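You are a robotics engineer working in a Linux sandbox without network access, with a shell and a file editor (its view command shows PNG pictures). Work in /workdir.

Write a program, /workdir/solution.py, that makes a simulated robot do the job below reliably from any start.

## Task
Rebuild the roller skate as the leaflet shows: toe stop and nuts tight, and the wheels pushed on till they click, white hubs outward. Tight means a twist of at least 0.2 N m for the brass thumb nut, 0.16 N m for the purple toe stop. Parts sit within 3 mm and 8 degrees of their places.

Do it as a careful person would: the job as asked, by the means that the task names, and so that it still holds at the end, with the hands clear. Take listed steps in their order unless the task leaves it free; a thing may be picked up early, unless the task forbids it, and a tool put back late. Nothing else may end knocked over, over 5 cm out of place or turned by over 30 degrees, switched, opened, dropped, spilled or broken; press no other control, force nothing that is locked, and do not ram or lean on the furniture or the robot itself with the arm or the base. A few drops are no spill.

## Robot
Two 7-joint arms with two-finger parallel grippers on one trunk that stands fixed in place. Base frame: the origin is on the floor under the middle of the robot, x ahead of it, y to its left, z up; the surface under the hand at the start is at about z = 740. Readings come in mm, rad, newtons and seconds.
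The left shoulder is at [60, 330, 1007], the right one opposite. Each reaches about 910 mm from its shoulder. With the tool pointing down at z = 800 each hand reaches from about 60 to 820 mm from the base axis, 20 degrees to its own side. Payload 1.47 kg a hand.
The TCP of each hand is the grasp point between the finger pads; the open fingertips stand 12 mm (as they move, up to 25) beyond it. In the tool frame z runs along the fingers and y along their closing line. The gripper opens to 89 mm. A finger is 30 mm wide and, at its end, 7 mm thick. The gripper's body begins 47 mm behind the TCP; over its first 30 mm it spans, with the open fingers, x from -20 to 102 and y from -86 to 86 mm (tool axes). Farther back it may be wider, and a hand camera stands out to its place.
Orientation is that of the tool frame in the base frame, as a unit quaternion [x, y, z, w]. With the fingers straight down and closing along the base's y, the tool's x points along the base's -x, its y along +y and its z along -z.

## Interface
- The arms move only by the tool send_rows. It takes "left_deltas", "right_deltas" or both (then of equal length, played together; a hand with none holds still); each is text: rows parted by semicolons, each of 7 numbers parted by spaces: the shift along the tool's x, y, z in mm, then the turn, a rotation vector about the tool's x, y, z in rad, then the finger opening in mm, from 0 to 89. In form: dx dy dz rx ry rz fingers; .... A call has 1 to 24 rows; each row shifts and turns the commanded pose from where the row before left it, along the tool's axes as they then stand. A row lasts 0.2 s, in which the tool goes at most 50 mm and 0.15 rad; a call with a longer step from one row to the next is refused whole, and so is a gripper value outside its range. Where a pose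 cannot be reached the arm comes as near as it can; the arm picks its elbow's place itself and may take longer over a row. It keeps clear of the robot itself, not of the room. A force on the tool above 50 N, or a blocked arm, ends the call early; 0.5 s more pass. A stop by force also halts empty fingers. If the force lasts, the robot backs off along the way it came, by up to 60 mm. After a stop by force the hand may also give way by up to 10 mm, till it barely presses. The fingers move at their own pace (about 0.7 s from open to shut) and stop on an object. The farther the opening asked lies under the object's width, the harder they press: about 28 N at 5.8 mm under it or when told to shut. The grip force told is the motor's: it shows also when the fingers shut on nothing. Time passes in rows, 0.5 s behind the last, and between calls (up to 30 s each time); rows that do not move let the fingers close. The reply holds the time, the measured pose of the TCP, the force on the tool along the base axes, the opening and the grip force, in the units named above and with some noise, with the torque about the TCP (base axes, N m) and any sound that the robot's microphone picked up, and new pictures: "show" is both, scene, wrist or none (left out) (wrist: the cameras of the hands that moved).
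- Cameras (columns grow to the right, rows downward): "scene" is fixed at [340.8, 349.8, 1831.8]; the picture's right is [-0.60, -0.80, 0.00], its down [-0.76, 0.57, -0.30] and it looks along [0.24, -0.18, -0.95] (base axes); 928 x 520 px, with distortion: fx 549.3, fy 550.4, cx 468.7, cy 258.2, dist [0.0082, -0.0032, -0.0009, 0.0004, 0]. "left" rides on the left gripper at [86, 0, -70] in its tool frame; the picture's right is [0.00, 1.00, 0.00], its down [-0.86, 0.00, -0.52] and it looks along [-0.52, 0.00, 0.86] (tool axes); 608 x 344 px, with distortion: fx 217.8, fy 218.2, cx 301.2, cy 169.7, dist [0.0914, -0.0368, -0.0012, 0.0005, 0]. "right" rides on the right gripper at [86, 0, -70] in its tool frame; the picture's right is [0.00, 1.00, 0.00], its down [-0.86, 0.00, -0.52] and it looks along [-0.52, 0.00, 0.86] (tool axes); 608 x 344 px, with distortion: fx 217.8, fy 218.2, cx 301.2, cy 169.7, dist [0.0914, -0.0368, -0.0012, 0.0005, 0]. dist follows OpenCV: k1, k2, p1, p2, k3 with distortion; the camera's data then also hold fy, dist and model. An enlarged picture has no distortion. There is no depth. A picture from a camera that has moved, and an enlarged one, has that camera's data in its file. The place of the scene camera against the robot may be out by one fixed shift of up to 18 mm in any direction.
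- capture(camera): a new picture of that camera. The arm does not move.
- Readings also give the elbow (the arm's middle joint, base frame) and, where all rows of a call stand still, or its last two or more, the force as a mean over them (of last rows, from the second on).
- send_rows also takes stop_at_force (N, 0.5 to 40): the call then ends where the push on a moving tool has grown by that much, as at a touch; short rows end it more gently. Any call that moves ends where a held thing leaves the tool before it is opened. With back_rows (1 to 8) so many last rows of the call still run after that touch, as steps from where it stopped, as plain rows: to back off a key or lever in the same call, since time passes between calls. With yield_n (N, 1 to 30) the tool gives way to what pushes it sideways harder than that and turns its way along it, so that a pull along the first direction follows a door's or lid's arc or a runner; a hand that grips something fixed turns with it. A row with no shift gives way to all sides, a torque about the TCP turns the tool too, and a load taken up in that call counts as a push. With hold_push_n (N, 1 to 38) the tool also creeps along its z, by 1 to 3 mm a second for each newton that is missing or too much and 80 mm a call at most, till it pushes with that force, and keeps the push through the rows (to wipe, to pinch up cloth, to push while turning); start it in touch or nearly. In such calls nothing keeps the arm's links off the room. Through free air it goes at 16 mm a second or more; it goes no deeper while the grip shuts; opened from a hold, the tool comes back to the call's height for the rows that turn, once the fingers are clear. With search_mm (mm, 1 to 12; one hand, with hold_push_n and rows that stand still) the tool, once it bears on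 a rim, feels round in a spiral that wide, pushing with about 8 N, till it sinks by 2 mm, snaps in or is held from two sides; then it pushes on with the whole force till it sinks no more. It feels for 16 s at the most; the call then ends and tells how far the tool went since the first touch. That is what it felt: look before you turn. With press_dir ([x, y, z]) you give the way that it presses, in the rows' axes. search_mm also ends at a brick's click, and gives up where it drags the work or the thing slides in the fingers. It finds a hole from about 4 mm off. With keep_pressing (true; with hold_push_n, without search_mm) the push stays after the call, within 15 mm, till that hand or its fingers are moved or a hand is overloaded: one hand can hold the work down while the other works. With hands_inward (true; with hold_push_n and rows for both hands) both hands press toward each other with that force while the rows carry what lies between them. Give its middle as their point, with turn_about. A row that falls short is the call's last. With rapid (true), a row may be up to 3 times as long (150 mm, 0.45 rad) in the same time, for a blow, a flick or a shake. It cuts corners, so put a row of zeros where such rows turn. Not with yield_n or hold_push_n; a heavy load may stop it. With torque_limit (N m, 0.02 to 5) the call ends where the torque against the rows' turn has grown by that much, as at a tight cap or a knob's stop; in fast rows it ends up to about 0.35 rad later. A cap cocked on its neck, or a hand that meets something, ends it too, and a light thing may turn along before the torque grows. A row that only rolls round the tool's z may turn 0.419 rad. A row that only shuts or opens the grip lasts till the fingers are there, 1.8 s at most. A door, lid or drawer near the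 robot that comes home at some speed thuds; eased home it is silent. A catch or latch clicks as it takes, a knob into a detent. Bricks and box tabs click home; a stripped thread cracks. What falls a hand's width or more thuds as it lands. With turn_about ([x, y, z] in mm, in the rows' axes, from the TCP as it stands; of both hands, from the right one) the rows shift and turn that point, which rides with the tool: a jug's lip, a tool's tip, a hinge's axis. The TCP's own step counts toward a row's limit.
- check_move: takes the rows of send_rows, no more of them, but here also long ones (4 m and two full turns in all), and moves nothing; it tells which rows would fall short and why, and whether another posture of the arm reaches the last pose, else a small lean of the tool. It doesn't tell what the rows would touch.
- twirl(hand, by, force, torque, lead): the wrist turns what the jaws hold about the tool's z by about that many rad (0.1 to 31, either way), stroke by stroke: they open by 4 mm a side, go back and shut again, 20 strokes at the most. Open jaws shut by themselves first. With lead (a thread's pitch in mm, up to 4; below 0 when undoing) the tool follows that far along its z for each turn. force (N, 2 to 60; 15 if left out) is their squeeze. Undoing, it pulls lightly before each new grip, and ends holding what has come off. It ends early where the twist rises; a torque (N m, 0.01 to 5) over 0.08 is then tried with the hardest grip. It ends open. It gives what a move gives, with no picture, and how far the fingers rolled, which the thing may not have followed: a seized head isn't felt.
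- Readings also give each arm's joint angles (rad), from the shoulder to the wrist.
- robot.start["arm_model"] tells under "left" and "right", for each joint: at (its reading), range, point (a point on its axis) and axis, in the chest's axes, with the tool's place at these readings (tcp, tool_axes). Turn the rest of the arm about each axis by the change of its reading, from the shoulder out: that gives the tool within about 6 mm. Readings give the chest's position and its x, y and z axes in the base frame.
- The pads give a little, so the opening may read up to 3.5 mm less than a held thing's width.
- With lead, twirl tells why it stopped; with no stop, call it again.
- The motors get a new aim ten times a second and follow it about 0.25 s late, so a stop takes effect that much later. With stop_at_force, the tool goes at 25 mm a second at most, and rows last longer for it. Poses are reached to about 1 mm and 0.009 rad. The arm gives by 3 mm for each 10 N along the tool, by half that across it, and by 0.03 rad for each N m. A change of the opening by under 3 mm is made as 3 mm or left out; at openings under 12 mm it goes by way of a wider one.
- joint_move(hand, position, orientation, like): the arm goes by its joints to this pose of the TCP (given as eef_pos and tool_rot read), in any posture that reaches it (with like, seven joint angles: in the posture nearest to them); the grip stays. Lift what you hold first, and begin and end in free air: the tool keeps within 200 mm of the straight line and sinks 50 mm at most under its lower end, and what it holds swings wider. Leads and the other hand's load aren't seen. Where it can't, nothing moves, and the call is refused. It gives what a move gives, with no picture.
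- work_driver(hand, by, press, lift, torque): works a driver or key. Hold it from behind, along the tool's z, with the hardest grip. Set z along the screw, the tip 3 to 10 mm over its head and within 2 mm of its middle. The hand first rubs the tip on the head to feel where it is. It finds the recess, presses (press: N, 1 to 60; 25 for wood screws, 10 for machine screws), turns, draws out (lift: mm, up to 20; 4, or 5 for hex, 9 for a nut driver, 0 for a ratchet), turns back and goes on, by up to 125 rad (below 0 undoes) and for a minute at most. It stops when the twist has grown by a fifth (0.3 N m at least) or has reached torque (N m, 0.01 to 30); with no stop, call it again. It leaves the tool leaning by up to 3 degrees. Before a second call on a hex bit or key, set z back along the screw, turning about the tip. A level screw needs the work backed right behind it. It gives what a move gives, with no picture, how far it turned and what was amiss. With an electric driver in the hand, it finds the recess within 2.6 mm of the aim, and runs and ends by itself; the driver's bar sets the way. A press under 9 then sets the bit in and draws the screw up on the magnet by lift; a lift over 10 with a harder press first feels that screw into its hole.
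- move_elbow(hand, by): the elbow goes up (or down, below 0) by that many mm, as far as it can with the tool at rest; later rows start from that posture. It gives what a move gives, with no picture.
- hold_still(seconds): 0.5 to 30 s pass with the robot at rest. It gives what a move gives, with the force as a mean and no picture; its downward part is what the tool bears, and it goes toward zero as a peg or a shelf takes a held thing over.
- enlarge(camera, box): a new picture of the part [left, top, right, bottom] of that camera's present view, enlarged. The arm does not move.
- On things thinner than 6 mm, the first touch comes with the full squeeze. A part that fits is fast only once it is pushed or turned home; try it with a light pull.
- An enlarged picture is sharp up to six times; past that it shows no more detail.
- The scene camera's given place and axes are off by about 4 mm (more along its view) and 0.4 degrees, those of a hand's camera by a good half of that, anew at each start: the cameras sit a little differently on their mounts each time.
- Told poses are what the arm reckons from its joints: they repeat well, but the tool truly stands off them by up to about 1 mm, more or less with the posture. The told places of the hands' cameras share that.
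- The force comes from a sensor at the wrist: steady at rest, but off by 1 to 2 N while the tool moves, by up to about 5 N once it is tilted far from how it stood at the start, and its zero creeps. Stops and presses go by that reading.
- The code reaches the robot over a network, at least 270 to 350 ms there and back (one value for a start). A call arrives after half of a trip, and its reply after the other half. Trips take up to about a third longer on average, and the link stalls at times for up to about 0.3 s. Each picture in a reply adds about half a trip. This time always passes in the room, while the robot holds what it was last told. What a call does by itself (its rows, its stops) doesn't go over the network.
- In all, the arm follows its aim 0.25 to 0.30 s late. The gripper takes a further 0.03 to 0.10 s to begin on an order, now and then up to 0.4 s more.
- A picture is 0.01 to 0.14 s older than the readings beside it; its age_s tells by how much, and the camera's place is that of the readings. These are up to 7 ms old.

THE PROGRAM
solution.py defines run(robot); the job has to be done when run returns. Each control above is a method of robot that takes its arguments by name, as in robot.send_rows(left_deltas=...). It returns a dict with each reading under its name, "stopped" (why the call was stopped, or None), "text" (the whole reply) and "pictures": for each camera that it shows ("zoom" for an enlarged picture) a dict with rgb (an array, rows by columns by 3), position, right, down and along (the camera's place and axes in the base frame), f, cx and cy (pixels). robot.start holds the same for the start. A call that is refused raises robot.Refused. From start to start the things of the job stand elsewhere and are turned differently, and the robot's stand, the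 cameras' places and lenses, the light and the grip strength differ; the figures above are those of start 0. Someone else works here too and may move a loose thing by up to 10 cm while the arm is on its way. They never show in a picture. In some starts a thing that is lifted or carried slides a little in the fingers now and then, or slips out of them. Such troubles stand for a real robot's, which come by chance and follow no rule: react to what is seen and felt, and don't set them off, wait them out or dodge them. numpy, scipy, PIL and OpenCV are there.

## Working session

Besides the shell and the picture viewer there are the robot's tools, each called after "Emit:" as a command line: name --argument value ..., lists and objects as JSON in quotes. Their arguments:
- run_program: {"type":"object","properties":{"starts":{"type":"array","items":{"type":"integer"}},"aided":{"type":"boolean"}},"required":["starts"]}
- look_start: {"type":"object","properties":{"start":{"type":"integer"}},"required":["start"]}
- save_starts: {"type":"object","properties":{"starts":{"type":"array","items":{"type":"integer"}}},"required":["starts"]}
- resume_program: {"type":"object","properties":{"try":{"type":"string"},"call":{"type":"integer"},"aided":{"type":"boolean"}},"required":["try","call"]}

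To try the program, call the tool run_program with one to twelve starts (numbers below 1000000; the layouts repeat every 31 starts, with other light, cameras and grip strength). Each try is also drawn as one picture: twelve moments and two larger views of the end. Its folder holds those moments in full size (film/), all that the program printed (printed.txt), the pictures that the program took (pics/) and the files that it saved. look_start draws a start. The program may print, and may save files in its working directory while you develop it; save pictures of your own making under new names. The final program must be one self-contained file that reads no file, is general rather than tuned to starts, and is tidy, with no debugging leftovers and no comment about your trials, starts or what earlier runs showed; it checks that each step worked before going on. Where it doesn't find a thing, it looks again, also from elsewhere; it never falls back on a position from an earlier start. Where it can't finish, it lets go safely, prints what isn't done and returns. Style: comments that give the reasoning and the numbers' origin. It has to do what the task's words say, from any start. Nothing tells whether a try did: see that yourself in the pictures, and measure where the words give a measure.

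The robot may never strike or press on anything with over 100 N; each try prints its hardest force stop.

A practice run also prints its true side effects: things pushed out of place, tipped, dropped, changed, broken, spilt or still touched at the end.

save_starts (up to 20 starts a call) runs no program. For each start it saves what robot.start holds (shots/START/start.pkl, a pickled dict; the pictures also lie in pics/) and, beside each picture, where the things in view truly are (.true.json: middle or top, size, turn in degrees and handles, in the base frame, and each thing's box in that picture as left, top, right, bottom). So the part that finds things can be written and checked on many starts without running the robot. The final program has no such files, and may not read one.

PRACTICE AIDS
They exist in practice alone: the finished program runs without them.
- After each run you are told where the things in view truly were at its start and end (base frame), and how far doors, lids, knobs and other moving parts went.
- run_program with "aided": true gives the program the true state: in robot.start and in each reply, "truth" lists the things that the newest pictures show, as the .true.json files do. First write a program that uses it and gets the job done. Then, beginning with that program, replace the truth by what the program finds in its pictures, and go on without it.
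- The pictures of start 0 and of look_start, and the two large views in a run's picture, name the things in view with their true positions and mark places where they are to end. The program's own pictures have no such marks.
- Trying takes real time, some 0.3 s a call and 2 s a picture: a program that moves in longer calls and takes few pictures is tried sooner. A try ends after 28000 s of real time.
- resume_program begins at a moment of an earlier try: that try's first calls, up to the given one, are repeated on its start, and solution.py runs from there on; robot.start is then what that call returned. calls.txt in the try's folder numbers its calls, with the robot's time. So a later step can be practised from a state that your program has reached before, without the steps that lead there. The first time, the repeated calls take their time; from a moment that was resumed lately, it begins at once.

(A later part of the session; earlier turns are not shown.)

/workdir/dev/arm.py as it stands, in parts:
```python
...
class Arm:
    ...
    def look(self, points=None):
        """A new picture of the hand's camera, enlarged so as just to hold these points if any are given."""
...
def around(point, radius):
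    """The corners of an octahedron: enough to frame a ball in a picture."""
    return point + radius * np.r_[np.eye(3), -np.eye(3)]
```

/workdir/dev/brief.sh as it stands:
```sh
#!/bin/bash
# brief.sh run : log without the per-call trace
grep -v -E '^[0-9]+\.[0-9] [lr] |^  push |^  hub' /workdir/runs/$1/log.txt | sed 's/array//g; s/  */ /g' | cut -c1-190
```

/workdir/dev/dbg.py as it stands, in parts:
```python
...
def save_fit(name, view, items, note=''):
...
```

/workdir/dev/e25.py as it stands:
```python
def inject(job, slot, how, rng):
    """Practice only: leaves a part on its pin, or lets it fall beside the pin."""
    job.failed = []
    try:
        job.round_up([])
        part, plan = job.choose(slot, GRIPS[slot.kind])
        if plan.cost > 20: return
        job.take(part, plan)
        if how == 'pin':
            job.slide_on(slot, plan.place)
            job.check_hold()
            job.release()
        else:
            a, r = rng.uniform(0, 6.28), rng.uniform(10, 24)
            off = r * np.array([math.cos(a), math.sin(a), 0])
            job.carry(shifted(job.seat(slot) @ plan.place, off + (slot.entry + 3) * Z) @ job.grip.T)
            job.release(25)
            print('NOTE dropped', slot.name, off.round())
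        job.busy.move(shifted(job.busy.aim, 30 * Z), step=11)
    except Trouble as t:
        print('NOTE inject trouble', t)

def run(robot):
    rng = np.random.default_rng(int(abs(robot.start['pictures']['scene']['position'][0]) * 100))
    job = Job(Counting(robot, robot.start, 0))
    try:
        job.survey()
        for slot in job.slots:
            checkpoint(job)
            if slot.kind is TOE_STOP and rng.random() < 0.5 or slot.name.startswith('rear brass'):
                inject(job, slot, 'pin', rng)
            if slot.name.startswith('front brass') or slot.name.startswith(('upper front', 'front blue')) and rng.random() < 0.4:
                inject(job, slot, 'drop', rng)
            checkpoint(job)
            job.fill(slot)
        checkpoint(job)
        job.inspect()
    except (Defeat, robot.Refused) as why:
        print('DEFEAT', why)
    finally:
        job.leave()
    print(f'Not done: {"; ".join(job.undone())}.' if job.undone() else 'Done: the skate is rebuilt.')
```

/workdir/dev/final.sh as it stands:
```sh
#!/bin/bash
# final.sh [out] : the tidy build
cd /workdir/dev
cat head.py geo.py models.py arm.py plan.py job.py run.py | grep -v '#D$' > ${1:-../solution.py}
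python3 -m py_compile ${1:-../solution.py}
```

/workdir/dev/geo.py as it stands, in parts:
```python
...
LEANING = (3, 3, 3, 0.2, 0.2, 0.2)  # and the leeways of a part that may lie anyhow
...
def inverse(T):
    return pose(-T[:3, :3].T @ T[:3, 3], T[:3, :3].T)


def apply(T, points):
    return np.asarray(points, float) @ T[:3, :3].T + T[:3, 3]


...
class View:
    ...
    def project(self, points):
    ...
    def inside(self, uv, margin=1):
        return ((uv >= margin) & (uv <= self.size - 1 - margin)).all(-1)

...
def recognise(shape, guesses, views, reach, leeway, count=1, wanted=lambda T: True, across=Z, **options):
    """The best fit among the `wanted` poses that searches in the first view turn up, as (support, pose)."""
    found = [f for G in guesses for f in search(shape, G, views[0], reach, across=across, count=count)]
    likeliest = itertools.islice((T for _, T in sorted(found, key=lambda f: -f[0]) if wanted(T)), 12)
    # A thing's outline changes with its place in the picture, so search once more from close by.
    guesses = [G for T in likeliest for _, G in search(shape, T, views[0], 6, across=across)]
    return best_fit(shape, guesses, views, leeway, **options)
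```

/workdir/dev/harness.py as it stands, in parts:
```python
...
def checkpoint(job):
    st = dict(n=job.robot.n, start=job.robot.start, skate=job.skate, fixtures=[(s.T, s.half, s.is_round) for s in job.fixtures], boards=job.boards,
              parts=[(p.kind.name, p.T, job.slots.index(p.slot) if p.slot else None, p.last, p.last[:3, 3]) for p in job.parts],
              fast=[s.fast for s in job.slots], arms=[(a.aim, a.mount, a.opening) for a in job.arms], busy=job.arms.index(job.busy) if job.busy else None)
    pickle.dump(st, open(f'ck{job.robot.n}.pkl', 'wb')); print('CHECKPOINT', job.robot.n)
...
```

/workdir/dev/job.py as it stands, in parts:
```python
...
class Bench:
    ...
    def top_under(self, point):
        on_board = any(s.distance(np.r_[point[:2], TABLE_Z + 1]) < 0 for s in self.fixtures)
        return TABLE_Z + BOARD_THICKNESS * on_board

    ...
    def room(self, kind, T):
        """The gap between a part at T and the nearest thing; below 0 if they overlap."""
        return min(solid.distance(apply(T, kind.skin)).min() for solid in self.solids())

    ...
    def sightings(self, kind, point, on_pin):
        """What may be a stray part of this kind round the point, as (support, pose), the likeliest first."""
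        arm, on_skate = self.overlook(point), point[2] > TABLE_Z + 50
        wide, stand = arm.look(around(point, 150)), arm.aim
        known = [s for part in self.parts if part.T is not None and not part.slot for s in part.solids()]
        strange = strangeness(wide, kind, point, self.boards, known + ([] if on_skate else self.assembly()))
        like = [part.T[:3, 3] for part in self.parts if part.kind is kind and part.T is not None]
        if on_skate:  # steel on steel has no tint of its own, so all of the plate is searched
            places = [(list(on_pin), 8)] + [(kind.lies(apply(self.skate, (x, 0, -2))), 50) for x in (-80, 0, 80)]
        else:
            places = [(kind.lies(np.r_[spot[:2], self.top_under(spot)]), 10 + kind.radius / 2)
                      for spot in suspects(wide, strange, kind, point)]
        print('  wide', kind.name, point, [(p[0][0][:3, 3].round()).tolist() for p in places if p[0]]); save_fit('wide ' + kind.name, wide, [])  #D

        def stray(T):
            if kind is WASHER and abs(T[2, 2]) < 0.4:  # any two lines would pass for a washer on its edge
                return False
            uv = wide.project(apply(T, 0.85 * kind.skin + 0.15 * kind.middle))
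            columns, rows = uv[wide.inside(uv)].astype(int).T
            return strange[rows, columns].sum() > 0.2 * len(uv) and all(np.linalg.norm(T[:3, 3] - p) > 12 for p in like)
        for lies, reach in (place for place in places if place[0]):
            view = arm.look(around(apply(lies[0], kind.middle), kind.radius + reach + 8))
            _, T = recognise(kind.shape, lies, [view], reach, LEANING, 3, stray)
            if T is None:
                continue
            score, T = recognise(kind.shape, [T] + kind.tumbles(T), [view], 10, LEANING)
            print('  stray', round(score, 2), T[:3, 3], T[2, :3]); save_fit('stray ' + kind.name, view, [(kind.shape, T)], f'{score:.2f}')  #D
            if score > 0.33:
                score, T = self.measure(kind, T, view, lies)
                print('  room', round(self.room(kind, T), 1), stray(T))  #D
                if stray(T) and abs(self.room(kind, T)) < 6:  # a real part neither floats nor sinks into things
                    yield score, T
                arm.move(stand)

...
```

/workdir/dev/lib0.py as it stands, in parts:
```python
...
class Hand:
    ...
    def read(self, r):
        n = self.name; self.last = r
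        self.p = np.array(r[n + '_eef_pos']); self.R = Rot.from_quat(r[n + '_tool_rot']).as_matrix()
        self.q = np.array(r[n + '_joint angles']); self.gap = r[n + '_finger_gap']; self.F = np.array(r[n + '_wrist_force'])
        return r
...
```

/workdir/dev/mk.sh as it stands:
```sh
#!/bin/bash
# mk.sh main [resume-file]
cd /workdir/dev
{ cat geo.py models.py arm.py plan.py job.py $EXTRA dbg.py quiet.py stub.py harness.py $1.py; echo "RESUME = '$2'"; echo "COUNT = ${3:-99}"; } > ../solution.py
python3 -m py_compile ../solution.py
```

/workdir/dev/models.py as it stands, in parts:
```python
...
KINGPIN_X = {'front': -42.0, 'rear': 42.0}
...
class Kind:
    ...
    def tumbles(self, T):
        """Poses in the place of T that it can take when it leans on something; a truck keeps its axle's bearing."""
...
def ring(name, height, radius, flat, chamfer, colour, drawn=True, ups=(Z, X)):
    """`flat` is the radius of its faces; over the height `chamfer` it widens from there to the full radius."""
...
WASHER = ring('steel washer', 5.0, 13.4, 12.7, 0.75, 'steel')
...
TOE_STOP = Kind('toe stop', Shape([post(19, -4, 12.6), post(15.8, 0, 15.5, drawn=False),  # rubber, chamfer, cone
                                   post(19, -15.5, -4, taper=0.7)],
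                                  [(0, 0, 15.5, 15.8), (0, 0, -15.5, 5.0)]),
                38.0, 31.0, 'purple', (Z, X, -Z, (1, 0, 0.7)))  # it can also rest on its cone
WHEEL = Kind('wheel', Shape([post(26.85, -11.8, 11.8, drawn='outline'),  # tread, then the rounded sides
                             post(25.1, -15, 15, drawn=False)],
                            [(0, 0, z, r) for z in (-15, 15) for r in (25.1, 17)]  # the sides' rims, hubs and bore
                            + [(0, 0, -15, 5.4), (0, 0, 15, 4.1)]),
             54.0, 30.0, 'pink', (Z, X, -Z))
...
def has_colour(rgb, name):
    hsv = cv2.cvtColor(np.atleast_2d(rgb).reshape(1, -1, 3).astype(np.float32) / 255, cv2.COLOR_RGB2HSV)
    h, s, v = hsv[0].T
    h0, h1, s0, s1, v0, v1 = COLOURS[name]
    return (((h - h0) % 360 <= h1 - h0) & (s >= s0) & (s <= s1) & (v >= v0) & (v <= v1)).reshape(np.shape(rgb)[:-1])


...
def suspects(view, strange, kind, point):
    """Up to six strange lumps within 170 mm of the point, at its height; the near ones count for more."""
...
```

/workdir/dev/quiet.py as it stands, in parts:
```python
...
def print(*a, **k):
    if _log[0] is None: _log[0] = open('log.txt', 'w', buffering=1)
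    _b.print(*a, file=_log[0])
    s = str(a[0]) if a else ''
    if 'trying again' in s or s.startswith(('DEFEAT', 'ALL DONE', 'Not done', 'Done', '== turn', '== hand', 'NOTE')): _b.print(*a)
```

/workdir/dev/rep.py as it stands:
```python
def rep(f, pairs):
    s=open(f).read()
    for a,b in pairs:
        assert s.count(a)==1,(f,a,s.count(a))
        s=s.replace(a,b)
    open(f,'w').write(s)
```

View /tmp/a.png

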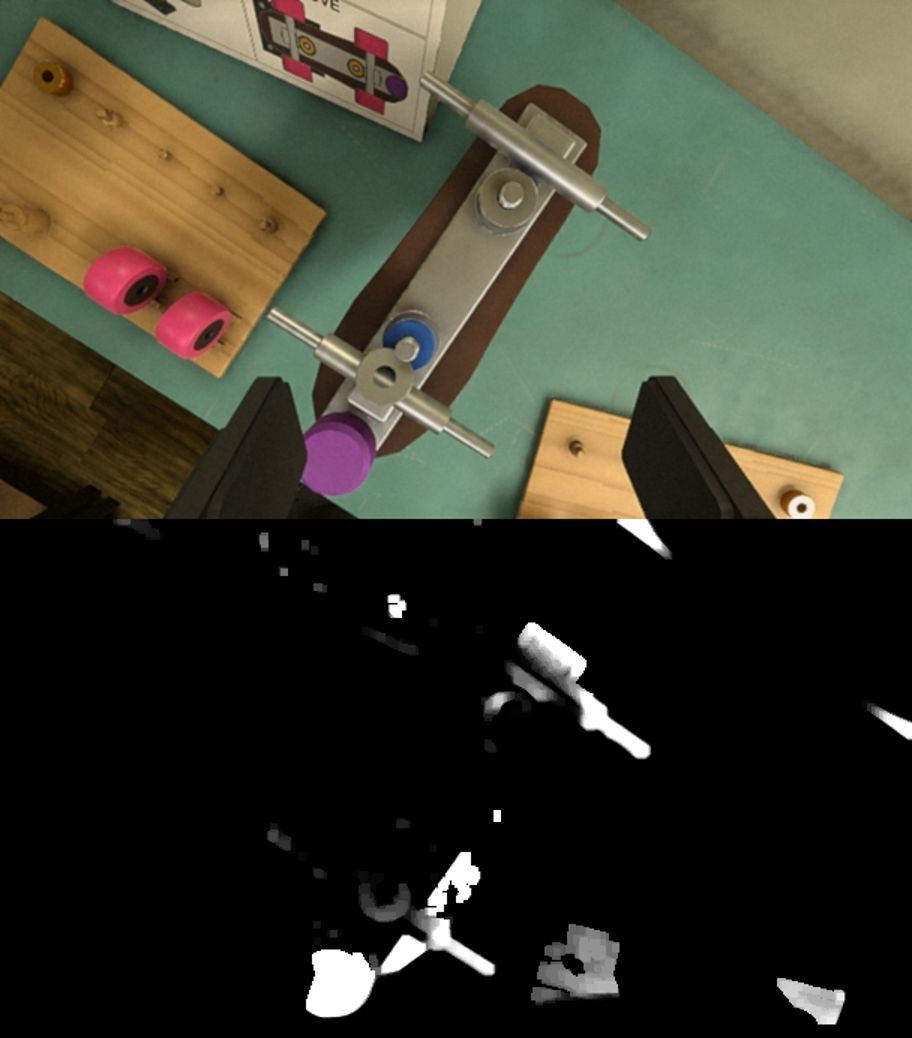

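```bash
cd /workdir/dev; cat > /tmp/ed.py <<'EOF'
from rep import rep
s=open('job.py').read()
a=s.index("        like = [part.T[:3, 3] for part in self.parts if part.kind is kind and part.T is not None]\n")
b=s.index("            if T is None:\n                continue\n            score, T = recognise(kind.shape, [T] + kind.tumbles(T)")
new='''        if on_skate and kind.colour == 'steel':  # steel on steel has no tint of its own: two thirds grey will do
            strange = 0.3 * has_colour(wide.rgb, 'steel')
        like = [part.T[:3, 3] for part in self.parts if part.kind is kind and part.T is not None]

        def stray(T):
            if kind is WASHER and abs(T[2, 2]) < 0.4:  # any two lines would pass for a washer on its edge
                return False
            uv = wide.project(apply(T, 0.85 * kind.skin + 0.15 * kind.middle))
            columns, rows = uv[wide.inside(uv)].astype(int).T
            return strange[rows, columns].sum() > 0.2 * len(uv) and all(np.linalg.norm(T[:3, 3] - p) > 12 for p in like)

        def off_pins(T):
            """What is stacked on a kingpin imitates any ring."""
            x, y, _ = apply(inverse(self.skate), T[:3, 3])
            return all(math.hypot(x - pin, y) > 11 for pin in KINGPIN_X.values()) and stray(T)
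        if on_skate:  # all of it is searched, from the sole up to the trucks' tops
            places = [(list(on_pin), 8, stray)]
            places += [([T for z in (-2, 13, 28, 43) for T in kind.lies(apply(self.skate, (x, 0, z)))], 50, off_pins)
                       for x in (-80, 0, 80)]
        else:
            places = [(kind.lies(np.r_[spot[:2], self.top_under(spot)]), 10 + kind.radius / 2, stray)
                      for spot in suspects(wide, strange, kind, point)]
        print('  wide', kind.name, point, [(p[0][0][:3, 3].round()).tolist() for p in places if p[0]]); save_fit('wide ' + kind.name, wide, [])  #D
        for lies, reach, wanted in (place for place in places if place[0]):
            view = arm.look(around(apply(lies[0], kind.middle), kind.radius + reach + 8))
            _, T = recognise(kind.shape, lies, [view], reach, LEANING, 3, wanted)
'''
s=s[:a]+new+s[b:]
open('job.py','w').write(s)
rep('job.py', [("""                if stray(T) and abs(self.room(kind, T)) < 6:""", """                if wanted(T) and abs(self.room(kind, T)) < 6:""")])
EOF
PYTHONPATH=. python3 /tmp/ed.py; awk 'length>120 && !/#D$/' job.py geo.py models.py; ./mk.sh main ""; sed -n 1,3p ../runs/062_start112/calls.txt | cut -c1-150
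```

```text
1 3.9 s joint_move
2 7.8 s joint_move
3 8.1 s capture
```

Emit:
resume_program --try "062_start112" --call 251

```text
start 112: the program ran to its end; ended at 1390 s after 356 calls; force stops 0; side effects: none; picture: runs/063_start112/film.png
truly, at the start (base frame, mm): steel washer middle [660.0, -270.0, 760.0], turned -135.0 degrees; orange cushion middle [700.0, -231.0, 756.0], turned -135.0 degrees; blue cushion middle [739.0, -192.0, 755.0], turned -135.0 degrees; steel washer middle [778.0, -154.0, 760.0], turned -135.0 degrees; skate truck middle [714.0, -71.0, 773.0], turned -45.0 degrees; steel washer middle [399.0, -513.0, 760.0], turned -116.0 degrees; orange cushion middle [375.0, -563.0, 756.0], turned -116.0 degrees; blue cushion middle [352.0, -612.0, 755.0], turned -116.0 degrees; steel washer middle [328.0, -662.0, 760.0], turned -116.0 degrees; skate truck middle [229.0, -629.0, 773.0], turned -26.0 degrees; pink wheel middle [584.0, -197.0, 780.0], turned -113.0 degrees; pink wheel middle [633.0, -149.0, 780.0], turned -113.0 degrees; brass thumb nut middle [819.0, -113.0, 755.0], turned -135.0 degrees; pink wheel middle [306.0, -465.0, 780.0], turned 174.0 degrees; pink wheel middle [276.0, -527.0, 780.0], turned 174.0 degrees; brass thumb nut middle [303.0, -714.0, 755.0], turned -116.0 degrees
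truly, at the end (base frame, mm): steel washer middle [556.0, -400.0, 912.0], turned -165.0 degrees; orange cushion middle [615.0, -459.0, 921.0], turned 173.0 degrees; blue cushion middle [616.0, -460.0, 938.0], turned -145.0 degrees; steel washer middle [615.0, -459.0, 912.0], turned 155.0 degrees; skate truck middle [625.0, -468.0, 926.0], turned -46.0 degrees; steel washer middle [556.0, -400.0, 946.0], turned -53.0 degrees; orange cushion middle [556.0, -399.0, 921.0], turned -102.0 degrees; blue cushion middle [556.0, -399.0, 938.0], turned -64.0 degrees; steel washer middle [615.0, -459.0, 946.0], turned 160.0 degrees; skate truck middle [547.0, -391.0, 926.0], turned 137.0 degrees; pink wheel middle [669.0, -440.0, 942.0], turned 134.0 degrees; pink wheel middle [504.0, -421.0, 942.0], turned 137.0 degrees; brass thumb nut middle [556.0, -400.0, 954.0], turned 14.0 degrees; pink wheel middle [574.0, -346.0, 942.0], turned -43.0 degrees; pink wheel middle [596.0, -512.0, 942.0], turned -46.0 degrees; brass thumb nut middle [615.0, -459.0, 954.0], turned -66.0 degrees
NOTE resuming (np.float64(1.2398720652301627), '/workdir/runs/062_start112/ck251.pkl')
front brass thumb nut: the fingers closed to 0.0 mm on the brass thumb nut; trying again
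Done: the skate is rebuilt.
```

Emit:
resume_program --try "062_start102" --call 32

```text
start 102: the program ran to its end; ended at 1831 s after 894 calls; force stops 0; side effects: none; picture: runs/064_start102/film.png
truly, at the start (base frame, mm): steel washer middle [661.0, 350.0, 760.0], turned -82.0 degrees; orange cushion middle [653.0, 404.0, 756.0], turned -82.0 degrees; blue cushion middle [646.0, 459.0, 755.0], turned -82.0 degrees; steel washer middle [638.0, 513.0, 760.0], turned -82.0 degrees; skate truck middle [533.0, 512.0, 773.0], turned 8.0 degrees; steel washer middle [746.0, -113.0, 760.0], turned -101.0 degrees; orange cushion middle [735.0, -167.0, 756.0], turned -101.0 degrees; blue cushion middle [725.0, -221.0, 755.0], turned -101.0 degrees; steel washer middle [714.0, -275.0, 760.0], turned -101.0 degrees; skate truck middle [610.0, -268.0, 773.0], turned -11.0 degrees; pink wheel middle [557.0, 332.0, 780.0], turned -59.0 degrees; pink wheel middle [548.0, 400.0, 780.0], turned -59.0 degrees; brass thumb nut middle [630.0, 571.0, 755.0], turned -82.0 degrees; pink wheel middle [643.0, -90.0, 780.0], turned -124.0 degrees; pink wheel middle [630.0, -157.0, 780.0], turned -124.0 degrees; brass thumb nut middle [703.0, -332.0, 755.0], turned -101.0 degrees
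truly, at the end (base frame, mm): steel washer middle [760.0, 110.0, 912.0], turned -52.0 degrees; orange cushion middle [760.0, 110.0, 921.0], turned -52.0 degrees; blue cushion middle [760.0, 110.0, 938.0], turned -25.0 degrees; steel washer middle [760.0, 110.0, 946.0], turned -43.0 degrees; skate truck middle [663.0, 109.0, 926.0], turned 180.0 degrees; steel washer middle [676.0, 109.0, 946.0], turned -129.0 degrees; orange cushion middle [675.0, 110.0, 921.0], turned -30.0 degrees; blue cushion middle [675.0, 109.0, 938.0], turned -151.0 degrees; steel washer middle [675.0, 110.0, 912.0], turned -7.0 degrees; skate truck middle [773.0, 111.0, 926.0], turned 0.0 degrees; pink wheel middle [652.0, 161.0, 942.0], turned 180.0 degrees; pink wheel middle [784.0, 162.0, 942.0], turned -180.0 degrees; brass thumb nut middle [760.0, 110.0, 954.0], turned 16.0 degrees; pink wheel middle [784.0, 59.0, 942.0], turned 0.0 degrees; pink wheel middle [652.0, 58.0, 942.0], turned 0.0 degrees; brass thumb nut middle [676.0, 110.0, 954.0], turned -76.0 degrees
NOTE resuming (np.float64(0.48467387433175624), '/workdir/runs/062_start102/ck32.pkl')
== turn: drag toe stop left 4.3 [656.28  27.05 779.8 ] [-60.62 -35.     0.  ] [ 0.49  0.31 -0.82]
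rear blue cushion: the blue cushion slipped out of the fingers; trying again
Done: the skate is rebuilt.
```

```bash
cd /workdir/dev; ./final.sh; ./brief.sh 063_start112 | sed -n 1,60p | cut -c1-170; grep -n -B12 -A3 "fingers closed to" ../runs/063_start112/log.txt | cut -c1-200
```

```text
NOTE resuming (np.float64(1.2398720652301627), '/workdir/runs/062_start112/ck251.pkl')
CHECKPOINT 253
 wide steel washer [ 586.01 -427.36 902.99] [[556.0, -398.0, 948.0], [529.0, -371.0, 904.0], [586.0, -427.0, 903.0], [643.0, -484.0, 903.0]]
 stray 0.49 [ 544.65 -385.2 950.93] [-0.28 -0.06 0.96]
 two looks 0.39 [ 545.09 -385.77 951.77] [-0. 0. 1.] leaning 0.5 [ 544.73 -385.32 951.41] [-0.28 -0.08 0.96]
 air 205.3
 room -0.8 True
== upper front steel washer: right cost 2.24 from [ 544.73 -385.32 951.41] z [-0.11 -0.3 -0.95] -> [ 0.29 -0.41 -0.87] arc 0
 pick steel washer 0.73 (([ 545.34, -386.1 , 950.96]), ([ 0.61, -0.77, -0.45]), ([ 0., -0., -0.]))
 held 0.73 [ 1.02 0.12 -0.17] [ 0.04 -0.1 -0. ] slid 0.76 [ 0.87 0.12 -0.8 ] [ 0.6 0.14 -0. ]
 host 0.74 [ 0.49 -1.17 0.74] pin 0.65 [-0.06 -0.07 0.01]
 pressed 14.67 [ 0.78 -0.92 13.16]
 felt -0.85 [ 1.26 -0.05 -0.85]
 seated 0.65 [ 0.16 0.46 -0.48] [ 0.24 -0.52 0. ]
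CHECKPOINT 275
== rear brass thumb nut: right cost 4.48 from [ 304.54 -713.27 756.05] z [ 0.34 0.03 -0.94] -> [ 0.31 0.15 -0.94] arc 180
 pick brass thumb nut 0.72 (([ 302.8 , -712.81, 754.57]), ([-1.75, 0.46, -1.48]), ([ 0., -0., 0.]))
 held 0.57 [ 0.45 0.89 -0.18] [ 0.02 -0.08 0. ] slid 0.71 [-1.03 0.9 -3.27] [-0.01 1.04 -0. ]
 host 0.67 [-0.17 -0.46 0.05] pin 0.61 [-0.13 -0.05 -0. ]
 felt 5.88 [-0.88 -1.45 5.88]
 stroke 8.7 False 180 [ 0.61 -0.13 7.54] F [2.7 2.2 1.8] 26.0
 top -0.85
 stroke 7.95 False 180 [0.6 0.02 7.18] F [0. 1.5 2.6] 25.6
 stroke 7.2 False 180 [0.16 0.02 6.37] F [0.3 1.1 3. ] 25.6
 stroke 6.45 False 180 [ 0.47 -0.02 5.57] F [-0.6 1.1 3.2] 25.6
 stroke 5.7 False 180 [0.38 0.01 5.27] F [0. 1.5 2.8] 25.6
 stroke 4.95 False 180 [0.36 0.08 4.27] F [-0.3 1.6 2.7] 25.6
 stroke 4.2 False 180 [-0. 0.22 3.77] F [-0.4 0.5 2.1] 25.6
 stroke 3.44 False 180 [0.41 0.05 2.57] F [-1.6 3.9 1.7] 25.6
 top -0.21
 stroke 2.48 False 180 [0.91 0.05 1.98] F [3. 1.1 2. ] 25.6
 stroke 1.73 False 180 [0.99 0.09 1.28] F [3.3 0.1 2. ] 25.6
 stroke 0.98 False 180 [ 0.78 -0.02 0.39] F [3.9 1.3 1.8] 25.6
 stroke 0.23 True 155 [ 0.68 0.46 -0.43] F [ 1.9 -0.8 0.6] 25.6
 step 1 0.078 [ 0.5 -0.6 0. ] 26.4
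 step 2 -0.019 [-0.4 2.3 0.3] 26.0
 step 3 0.077 [-1.1 2.7 0.5] 26.0
 step 4 0.059 [ 1.1 -0.6 0. ] 25.6
 step 5 0.171 [ 0.9 -1.3 0. ] 25.6
 step 6 0.226 [ 0.7 -1.3 0. ] 25.6
 step 7 0.316 [ 1.8 -1. -0.2] 26.0
 step 8 0.197 [-0.4 2.6 0.3] 26.0
 tightened 0.316 drift -0.0 8
 seated 0.63 [ 0.62 1.02 -1.32] [-1.89 -1.35 -0. ]
CHECKPOINT 390
== front brass thumb nut: right cost 5.79 from [ 818.72 -109.37 755.92] z [ 0.62 -0.17 -0.77] -> [ 0.64 0.06 -0.77] arc 150
 pick brass thumb nut 0.65 (([ 819.5 , -111.25, 757.21]), ([ 0.79, -1.88, 1.28]), ([ 0., -0., 0.]))
front brass thumb nut: the fingers closed to 0.0 mm on the brass thumb nut; trying again
 wide brass thumb nut [ 818.72 -109.37 755. ] [[764.0, -68.0, 756.0]]
 stray 0.71 [762.61 -68.02 753.22] [ 0. -0. 1.]
 two looks 0.7 [762.51 -68.37 755.51] [-0. 0. 1.] leaning 0.71 [762.5 -68.35 755.49] [0.01 0.01 1. ]
 air 0.0
 room -0.4 True
== front brass thumb nut: right cost 4.80 from [762.51 -68.37 755.51] z [ 0.5 0. -0.87] -> [-0.41 0.29 -0.87] arc 170
 pick brass thumb nut 0.64 (([762.45, -70.02, 754.29]), ([-0.06, -1.65, -1.22]), ([ 0., -0., -0.]))
 held 0.53 [ 1.04 -0.25 -0.07] [ 0.05 -0. 0. ] slid 0.62 [ 0.15 -0.12 -2.9 ] [ 0.42 1.27 -0.02]
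 host 0.8 [-1.1 -2.05 0.37] pin 0.75 [0.03 0.04 0. ]
 felt 7.33 [ 0.03 -0.53 7.33]
 stroke 8.7 False 170 [-1.75 -0.08 8.24] F [ 7. -0.1 0.7] 26.8
 top -1.79
171-913.0 r fingers<release<let_go p[ 618.7 -460.2  980.5] F[-0.4  0.3  0. ] M[-0.04 -0.05 -0.01] g36.8 q-0.3 0.1 0.1 2.0 0.1 0.7 -0.4
172-915.2 r move<let_go<attempt p[ 618.1 -459.9 1010. ] F[-0.4  0.2 -0.2] M[-0.04 -0.05 -0.01] g37.2 q-0.3 0.1 0.1 1.9 0.1 0.8 -0.4
173-  seated 0.63 [ 0.62  1.02 -1.32] [-1.89 -1.35 -0.  ]
174-CHECKPOINT 390
175-== front brass thumb nut: right cost 5.79 from [ 818.72 -109.37  755.92] z [ 0.62 -0.17 -0.77] -> [ 0.64  0.06 -0.77] arc 150
176-918.5 r move<rise<use p[ 598.2 -454.7 1045.9] F[-0.5  0.2  0. ] M[-0.04 -0.06 -0.02] g36.8 q-0.3 -0.0 0.1 1.9 0.1 0.9 -0.4
177-921.7 r swing<take<attempt p[ 814.1 -108.8 1045.9] F[-0.5  0.3 -0.4] M[-0.05 -0.07  0.  ] g37.2 q0.5 0.8 -0.2 1.0 -0.3 0.9 0.8
178-924.8 r move<take<attempt p[ 813.7 -108.1  846.5] F[-0.4  0.3 -0.1] M[-0.03 -0.04 -0.02] g46.0 q0.6 1.0 -0.3 1.2 -0.4 0.5 1.0
179-  pick brass thumb nut 0.65 (array([ 819.5 , -111.25,  757.21]), array([ 0.79, -1.88,  1.28]), array([ 0., -0.,  0.]))
180-929.1 r move<take<attempt p[ 815.  -109.7  782.1] F[-0.3  0.3  0. ] M[-0.05 -0.02 -0.02] g46.0 q0.6 1.1 -0.4 1.2 -0.4 0.4 1.1
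181-931.2 r fingers<take<attempt p[ 814.9 -109.6  782.2] F[-0.5  0.3 -0.1] M[-0.05 -0.05 -0.02] g0.0 q0.6 1.1 -0.4 1.2 -0.4 0.4 1.1
182-932.7 r fingers<release<take p[ 814.9 -109.6  782.2] F[-0.4  0.4  0. ] M[-0.06 -0.04 -0.02] g45.6 q0.6 1.1 -0.4 1.2 -0.4 0.4 1.1
183:front brass thumb nut: the fingers closed to 0.0 mm on the brass thumb nut; trying again
184-935.3 r move<rise<use p[ 788.2 -117.8 1045.9] F[-0.5  0.4  0. ] M[-0.06 -0.05 -0.02] g45.6 q0.6 0.6 -0.3 1.2 -0.3 0.8 0.8
185-937.3 r swing<overlook<sightings p[ 691.  -149.2 1046. ] F[-0.1  0.2  0. ] M[-0.02  0.   -0.02] g45.6 q0.3 0.3 0.0 1.6 -0.0 0.8 -0.0
186-938.8 r fingers<overlook<sightings p[ 690.6 -149.2 1045.8] F[-0.2  0.2 -0.1] M[-0.03 -0.03 -0.02] g88.8 q0.3 0.3 0.0 1.6 -0.0 0.8 -0.0
```

```bash
cd /workdir/dev; ./brief.sh 064_start102 | grep -v stock | sed -n 1,50p | cut -c1-170; ls -l --time-style=full-iso ../runs/064_start102/ck* ../runs/063_start112/ck* | awk '{print $7, $9}' | sort | cut -c1-8,19-
```

```text
NOTE resuming (np.float64(0.48467387433175624), '/workdir/runs/062_start102/ck32.pkl')
CHECKPOINT 34
 wide toe stop [532.84 71.66 755. ] [[661.0, 25.0, 756.0], [634.0, 39.0, 756.0]]
 stray 0.78 [655.47 27.77 758.13] [ 0.83 -0. 0.56]
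 two looks 0.76 [655.81 27.5 757.06] [ 0.82 -0. 0.57] leaning 0.78 [655.74 27.57 757.13] [ 0.83 -0.01 0.56]
 air -0.7
 room 0.0 True
== turn: drag toe stop left 4.3 [656.28 27.05 779.8 ] [-60.62 -35. 0. ] [ 0.49 0.31 -0.82]
 wide toe stop [594.96 -7.41 755. ] [[639.0, 19.0, 756.0]]
 stray 0.71 [638.42 20.59 757.82] [0.83 0.02 0.56]
 two looks 0.71 [638.65 20.64 756.37] [ 0.82 -0. 0.57] leaning 0.73 [638.66 20.72 756.56] [-0.83 -0.02 0.56]
 air -1.4
 room 0.0 True
== toe stop: left cost 7.92 from [638.49 20.54 757.76] z [ 0.38 0.17 -0.91] -> [ 0.59 -0.49 -0.64] arc 80
 pick toe stop 0.8 (([636.93, 20.05, 756.78]), ([-1.57, -0.49, -0.97]), ([ 0. , 0. , -0.32]))
 held 0.74 [-0.08 -0.02 -0.19] [-0. 0.04 0. ] slid 0.77 [-0.01 0. -0.73] [ 0.08 -0.28 0. ]
 host 0.75 [-0.6 -0.37 -0.29] pin 0.7 [ 0.04 0.04 -0. ]
 felt 6.6 [ 0. -0.25 6.59]
 stroke 7.3 False 81 [-0.62 -0.33 6.79] F [-2.7 0.6 5.4] 37.6
 top -1.65
 stroke 6.9 False 80 [-0.54 -0.02 6.97] F [-3.6 2.7 4.2] 38.1
 stroke 6.5 False 80 [-0.53 -0.52 6.16] F [-4. 2.6 2.8] 37.2
 stroke 6.1 False 80 [-0.78 -0.17 5.44] F [-3.5 2.9 2.2] 38.1
 stroke 5.7 False 80 [-0.57 -0.54 5.07] F [-5.1 1.7 3.5] 37.2
 stroke 5.3 False 80 [-0.68 -0.27 4.92] F [-3.6 2.3 3. ] 38.1
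 stroke 4.9 False 80 [-0.62 -0.28 4.53] F [-4.4 1.9 2.4] 37.6
 stroke 4.5 False 80 [-0.63 -0.45 4.38] F [-4.9 1.3 3.1] 37.6
 top 0.65
 stroke 4.75 False 80 [-0.93 0.21 5.12] F [ 1.2 -0.9 2.7] 37.6
 stroke 4.35 False 80 [-0.74 0.11 4.37] F [ 0.6 -0.7 3.5] 37.6
 stroke 3.95 False 80 [-0.85 0.67 4.48] F [1.8 0.9 4.8] 38.1
 stroke 3.55 False 80 [-0.74 0.33 3.79] F [-0.6 -0.4 2.1] 37.2
 stroke 3.15 False 80 [-0.9 0.22 3.35] F [ 0.8 -1.5 2.9] 38.1
 stroke 2.75 False 80 [-0.79 0.22 3.08] F [-0.8 -0.1 2.9] 37.2
 stroke 2.35 False 80 [-0.66 0.3 2.57] F [ 0.7 -1.4 3.6] 38.1
 top 0.95
 stroke 2.89 False 80 [-0.67 -0.03 2.56] F [-2.9 2.5 2.4] 37.6
 stroke 2.5 False 80 [-0.58 -0.62 2.88] F [-4.5 1.5 3.5] 37.6
 stroke 2.09 True 76 [-0.72 -0.56 2.46] F [ 2.9 -1.7 0.6] 37.6
 step 1 0.251 [-0.5 -0.2 0. ] 38.1
 step 2 0.25 [-0.5 -0.7 0.2] 38.1
 step 3 0.666 [ 0.4 -2.4 0. ] 38.1
 tightened 0.676 drift -0.01 3
 seated 0.7 [ 0.02 -0.19 0.54] [-1.12 -0.93 0. ]
CHECKPOINT 251
== lower rear steel washer: left cost 2.12 from [663.62 349.87 761.58] z [ 0.31 -0.39 -0.87] -> [ 0.47 -0.17 -0.87] arc 0
 pick steel washer 0.76 (([661.4 , 349.12, 761.22]), ([-2.22, -0.75, -0.37]), ([ 0., 0., -0.]))
 held 0.79 [ 0.05 -0.06 -0.08] [ 0.04 -0.05 -0. ] slid 0.8 [-0.05 -0.06 -0.42] [ 0.56 0.14 -0. ]
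 host 0.76 [-0.62 -0.2 0.16] pin 0.66 [-0.02 0.05 0. ]
 pressed 1.27 [-0.38 0.05 1.06]
16:39:33 ../runs/063_start112/ck253.pkl
16:40:58 ../runs/063_start112/ck275.pkl
16:46:48 ../runs/063_start112/ck390.pkl
16:53:01 ../runs/063_start112/ck511.pkl
16:54:01 ../runs/063_start112/ck532.pkl
16:55:18 ../runs/063_start112/ck555.pkl
16:56:49 ../runs/063_start112/ck576.pkl
16:58:10 ../runs/063_start112/ck600.pkl
17:00:50 ../runs/064_start102/ck34.pkl
17:08:58 ../runs/064_start102/ck251.pkl
17:09:39 ../runs/064_start102/ck268.pkl
17:10:29 ../runs/064_start102/ck283.pkl
17:11:16 ../runs/064_start102/ck300.pkl
17:12:22 ../runs/064_start102/ck316.pkl
17:13:07 ../runs/064_start102/ck331.pkl
17:13:56 ../runs/064_start102/ck347.pkl
17:15:20 ../runs/064_start102/ck378.pkl
17:16:18 ../runs/064_start102/ck393.pkl
17:17:18 ../runs/064_start102/ck410.pkl
17:18:24 ../runs/064_start102/ck426.pkl
17:25:51 ../runs/064_start102/ck631.pkl
17:32:22 ../runs/064_start102/ck819.pkl
17:33:22 ../runs/064_start102/ck843.pkl
17:35:23 ../runs/064_start102/ck867.pkl
17:36:35 ../runs/064_start102/ck893.pkl
17:38:00 ../runs/064_start102/ck917.pkl
```

```bash
cd /workdir/dev; mkdir -p bak12; cp head.py geo.py models.py arm.py plan.py job.py run.py bak12/; cat > /tmp/ed.py <<'EOF'
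from rep import rep
rep('e25.py', [
("            a, r = rng.uniform(0, 6.28), rng.uniform(10, 24)\n            off = r * np.array([math.cos(a), math.sin(a), 0])\n",
 "            a, r = rng.choice([-1, 1]) * rng.uniform(0.6, 2.6), rng.uniform(14, 28)\n            off = job.skate[:3, :3] @ (r * np.array([math.cos(a), math.sin(a), 0]))\n"),
("            checkpoint(job)\n            if slot.kind is TOE_STOP", "            if slot.kind is WHEEL: print('ALL DONE'); return\n            checkpoint(job)\n            if slot.kind is TOE_STOP"),
("slot.name.startswith(('upper front', 'front blue')) and rng.random() < 0.4", "slot.name.startswith(('upper front', 'lower front')) and rng.random() < 0.35"),
])
EOF
PYTHONPATH=. python3 /tmp/ed.py; ./mk.sh e25 ""
```

```text
(no output)
```

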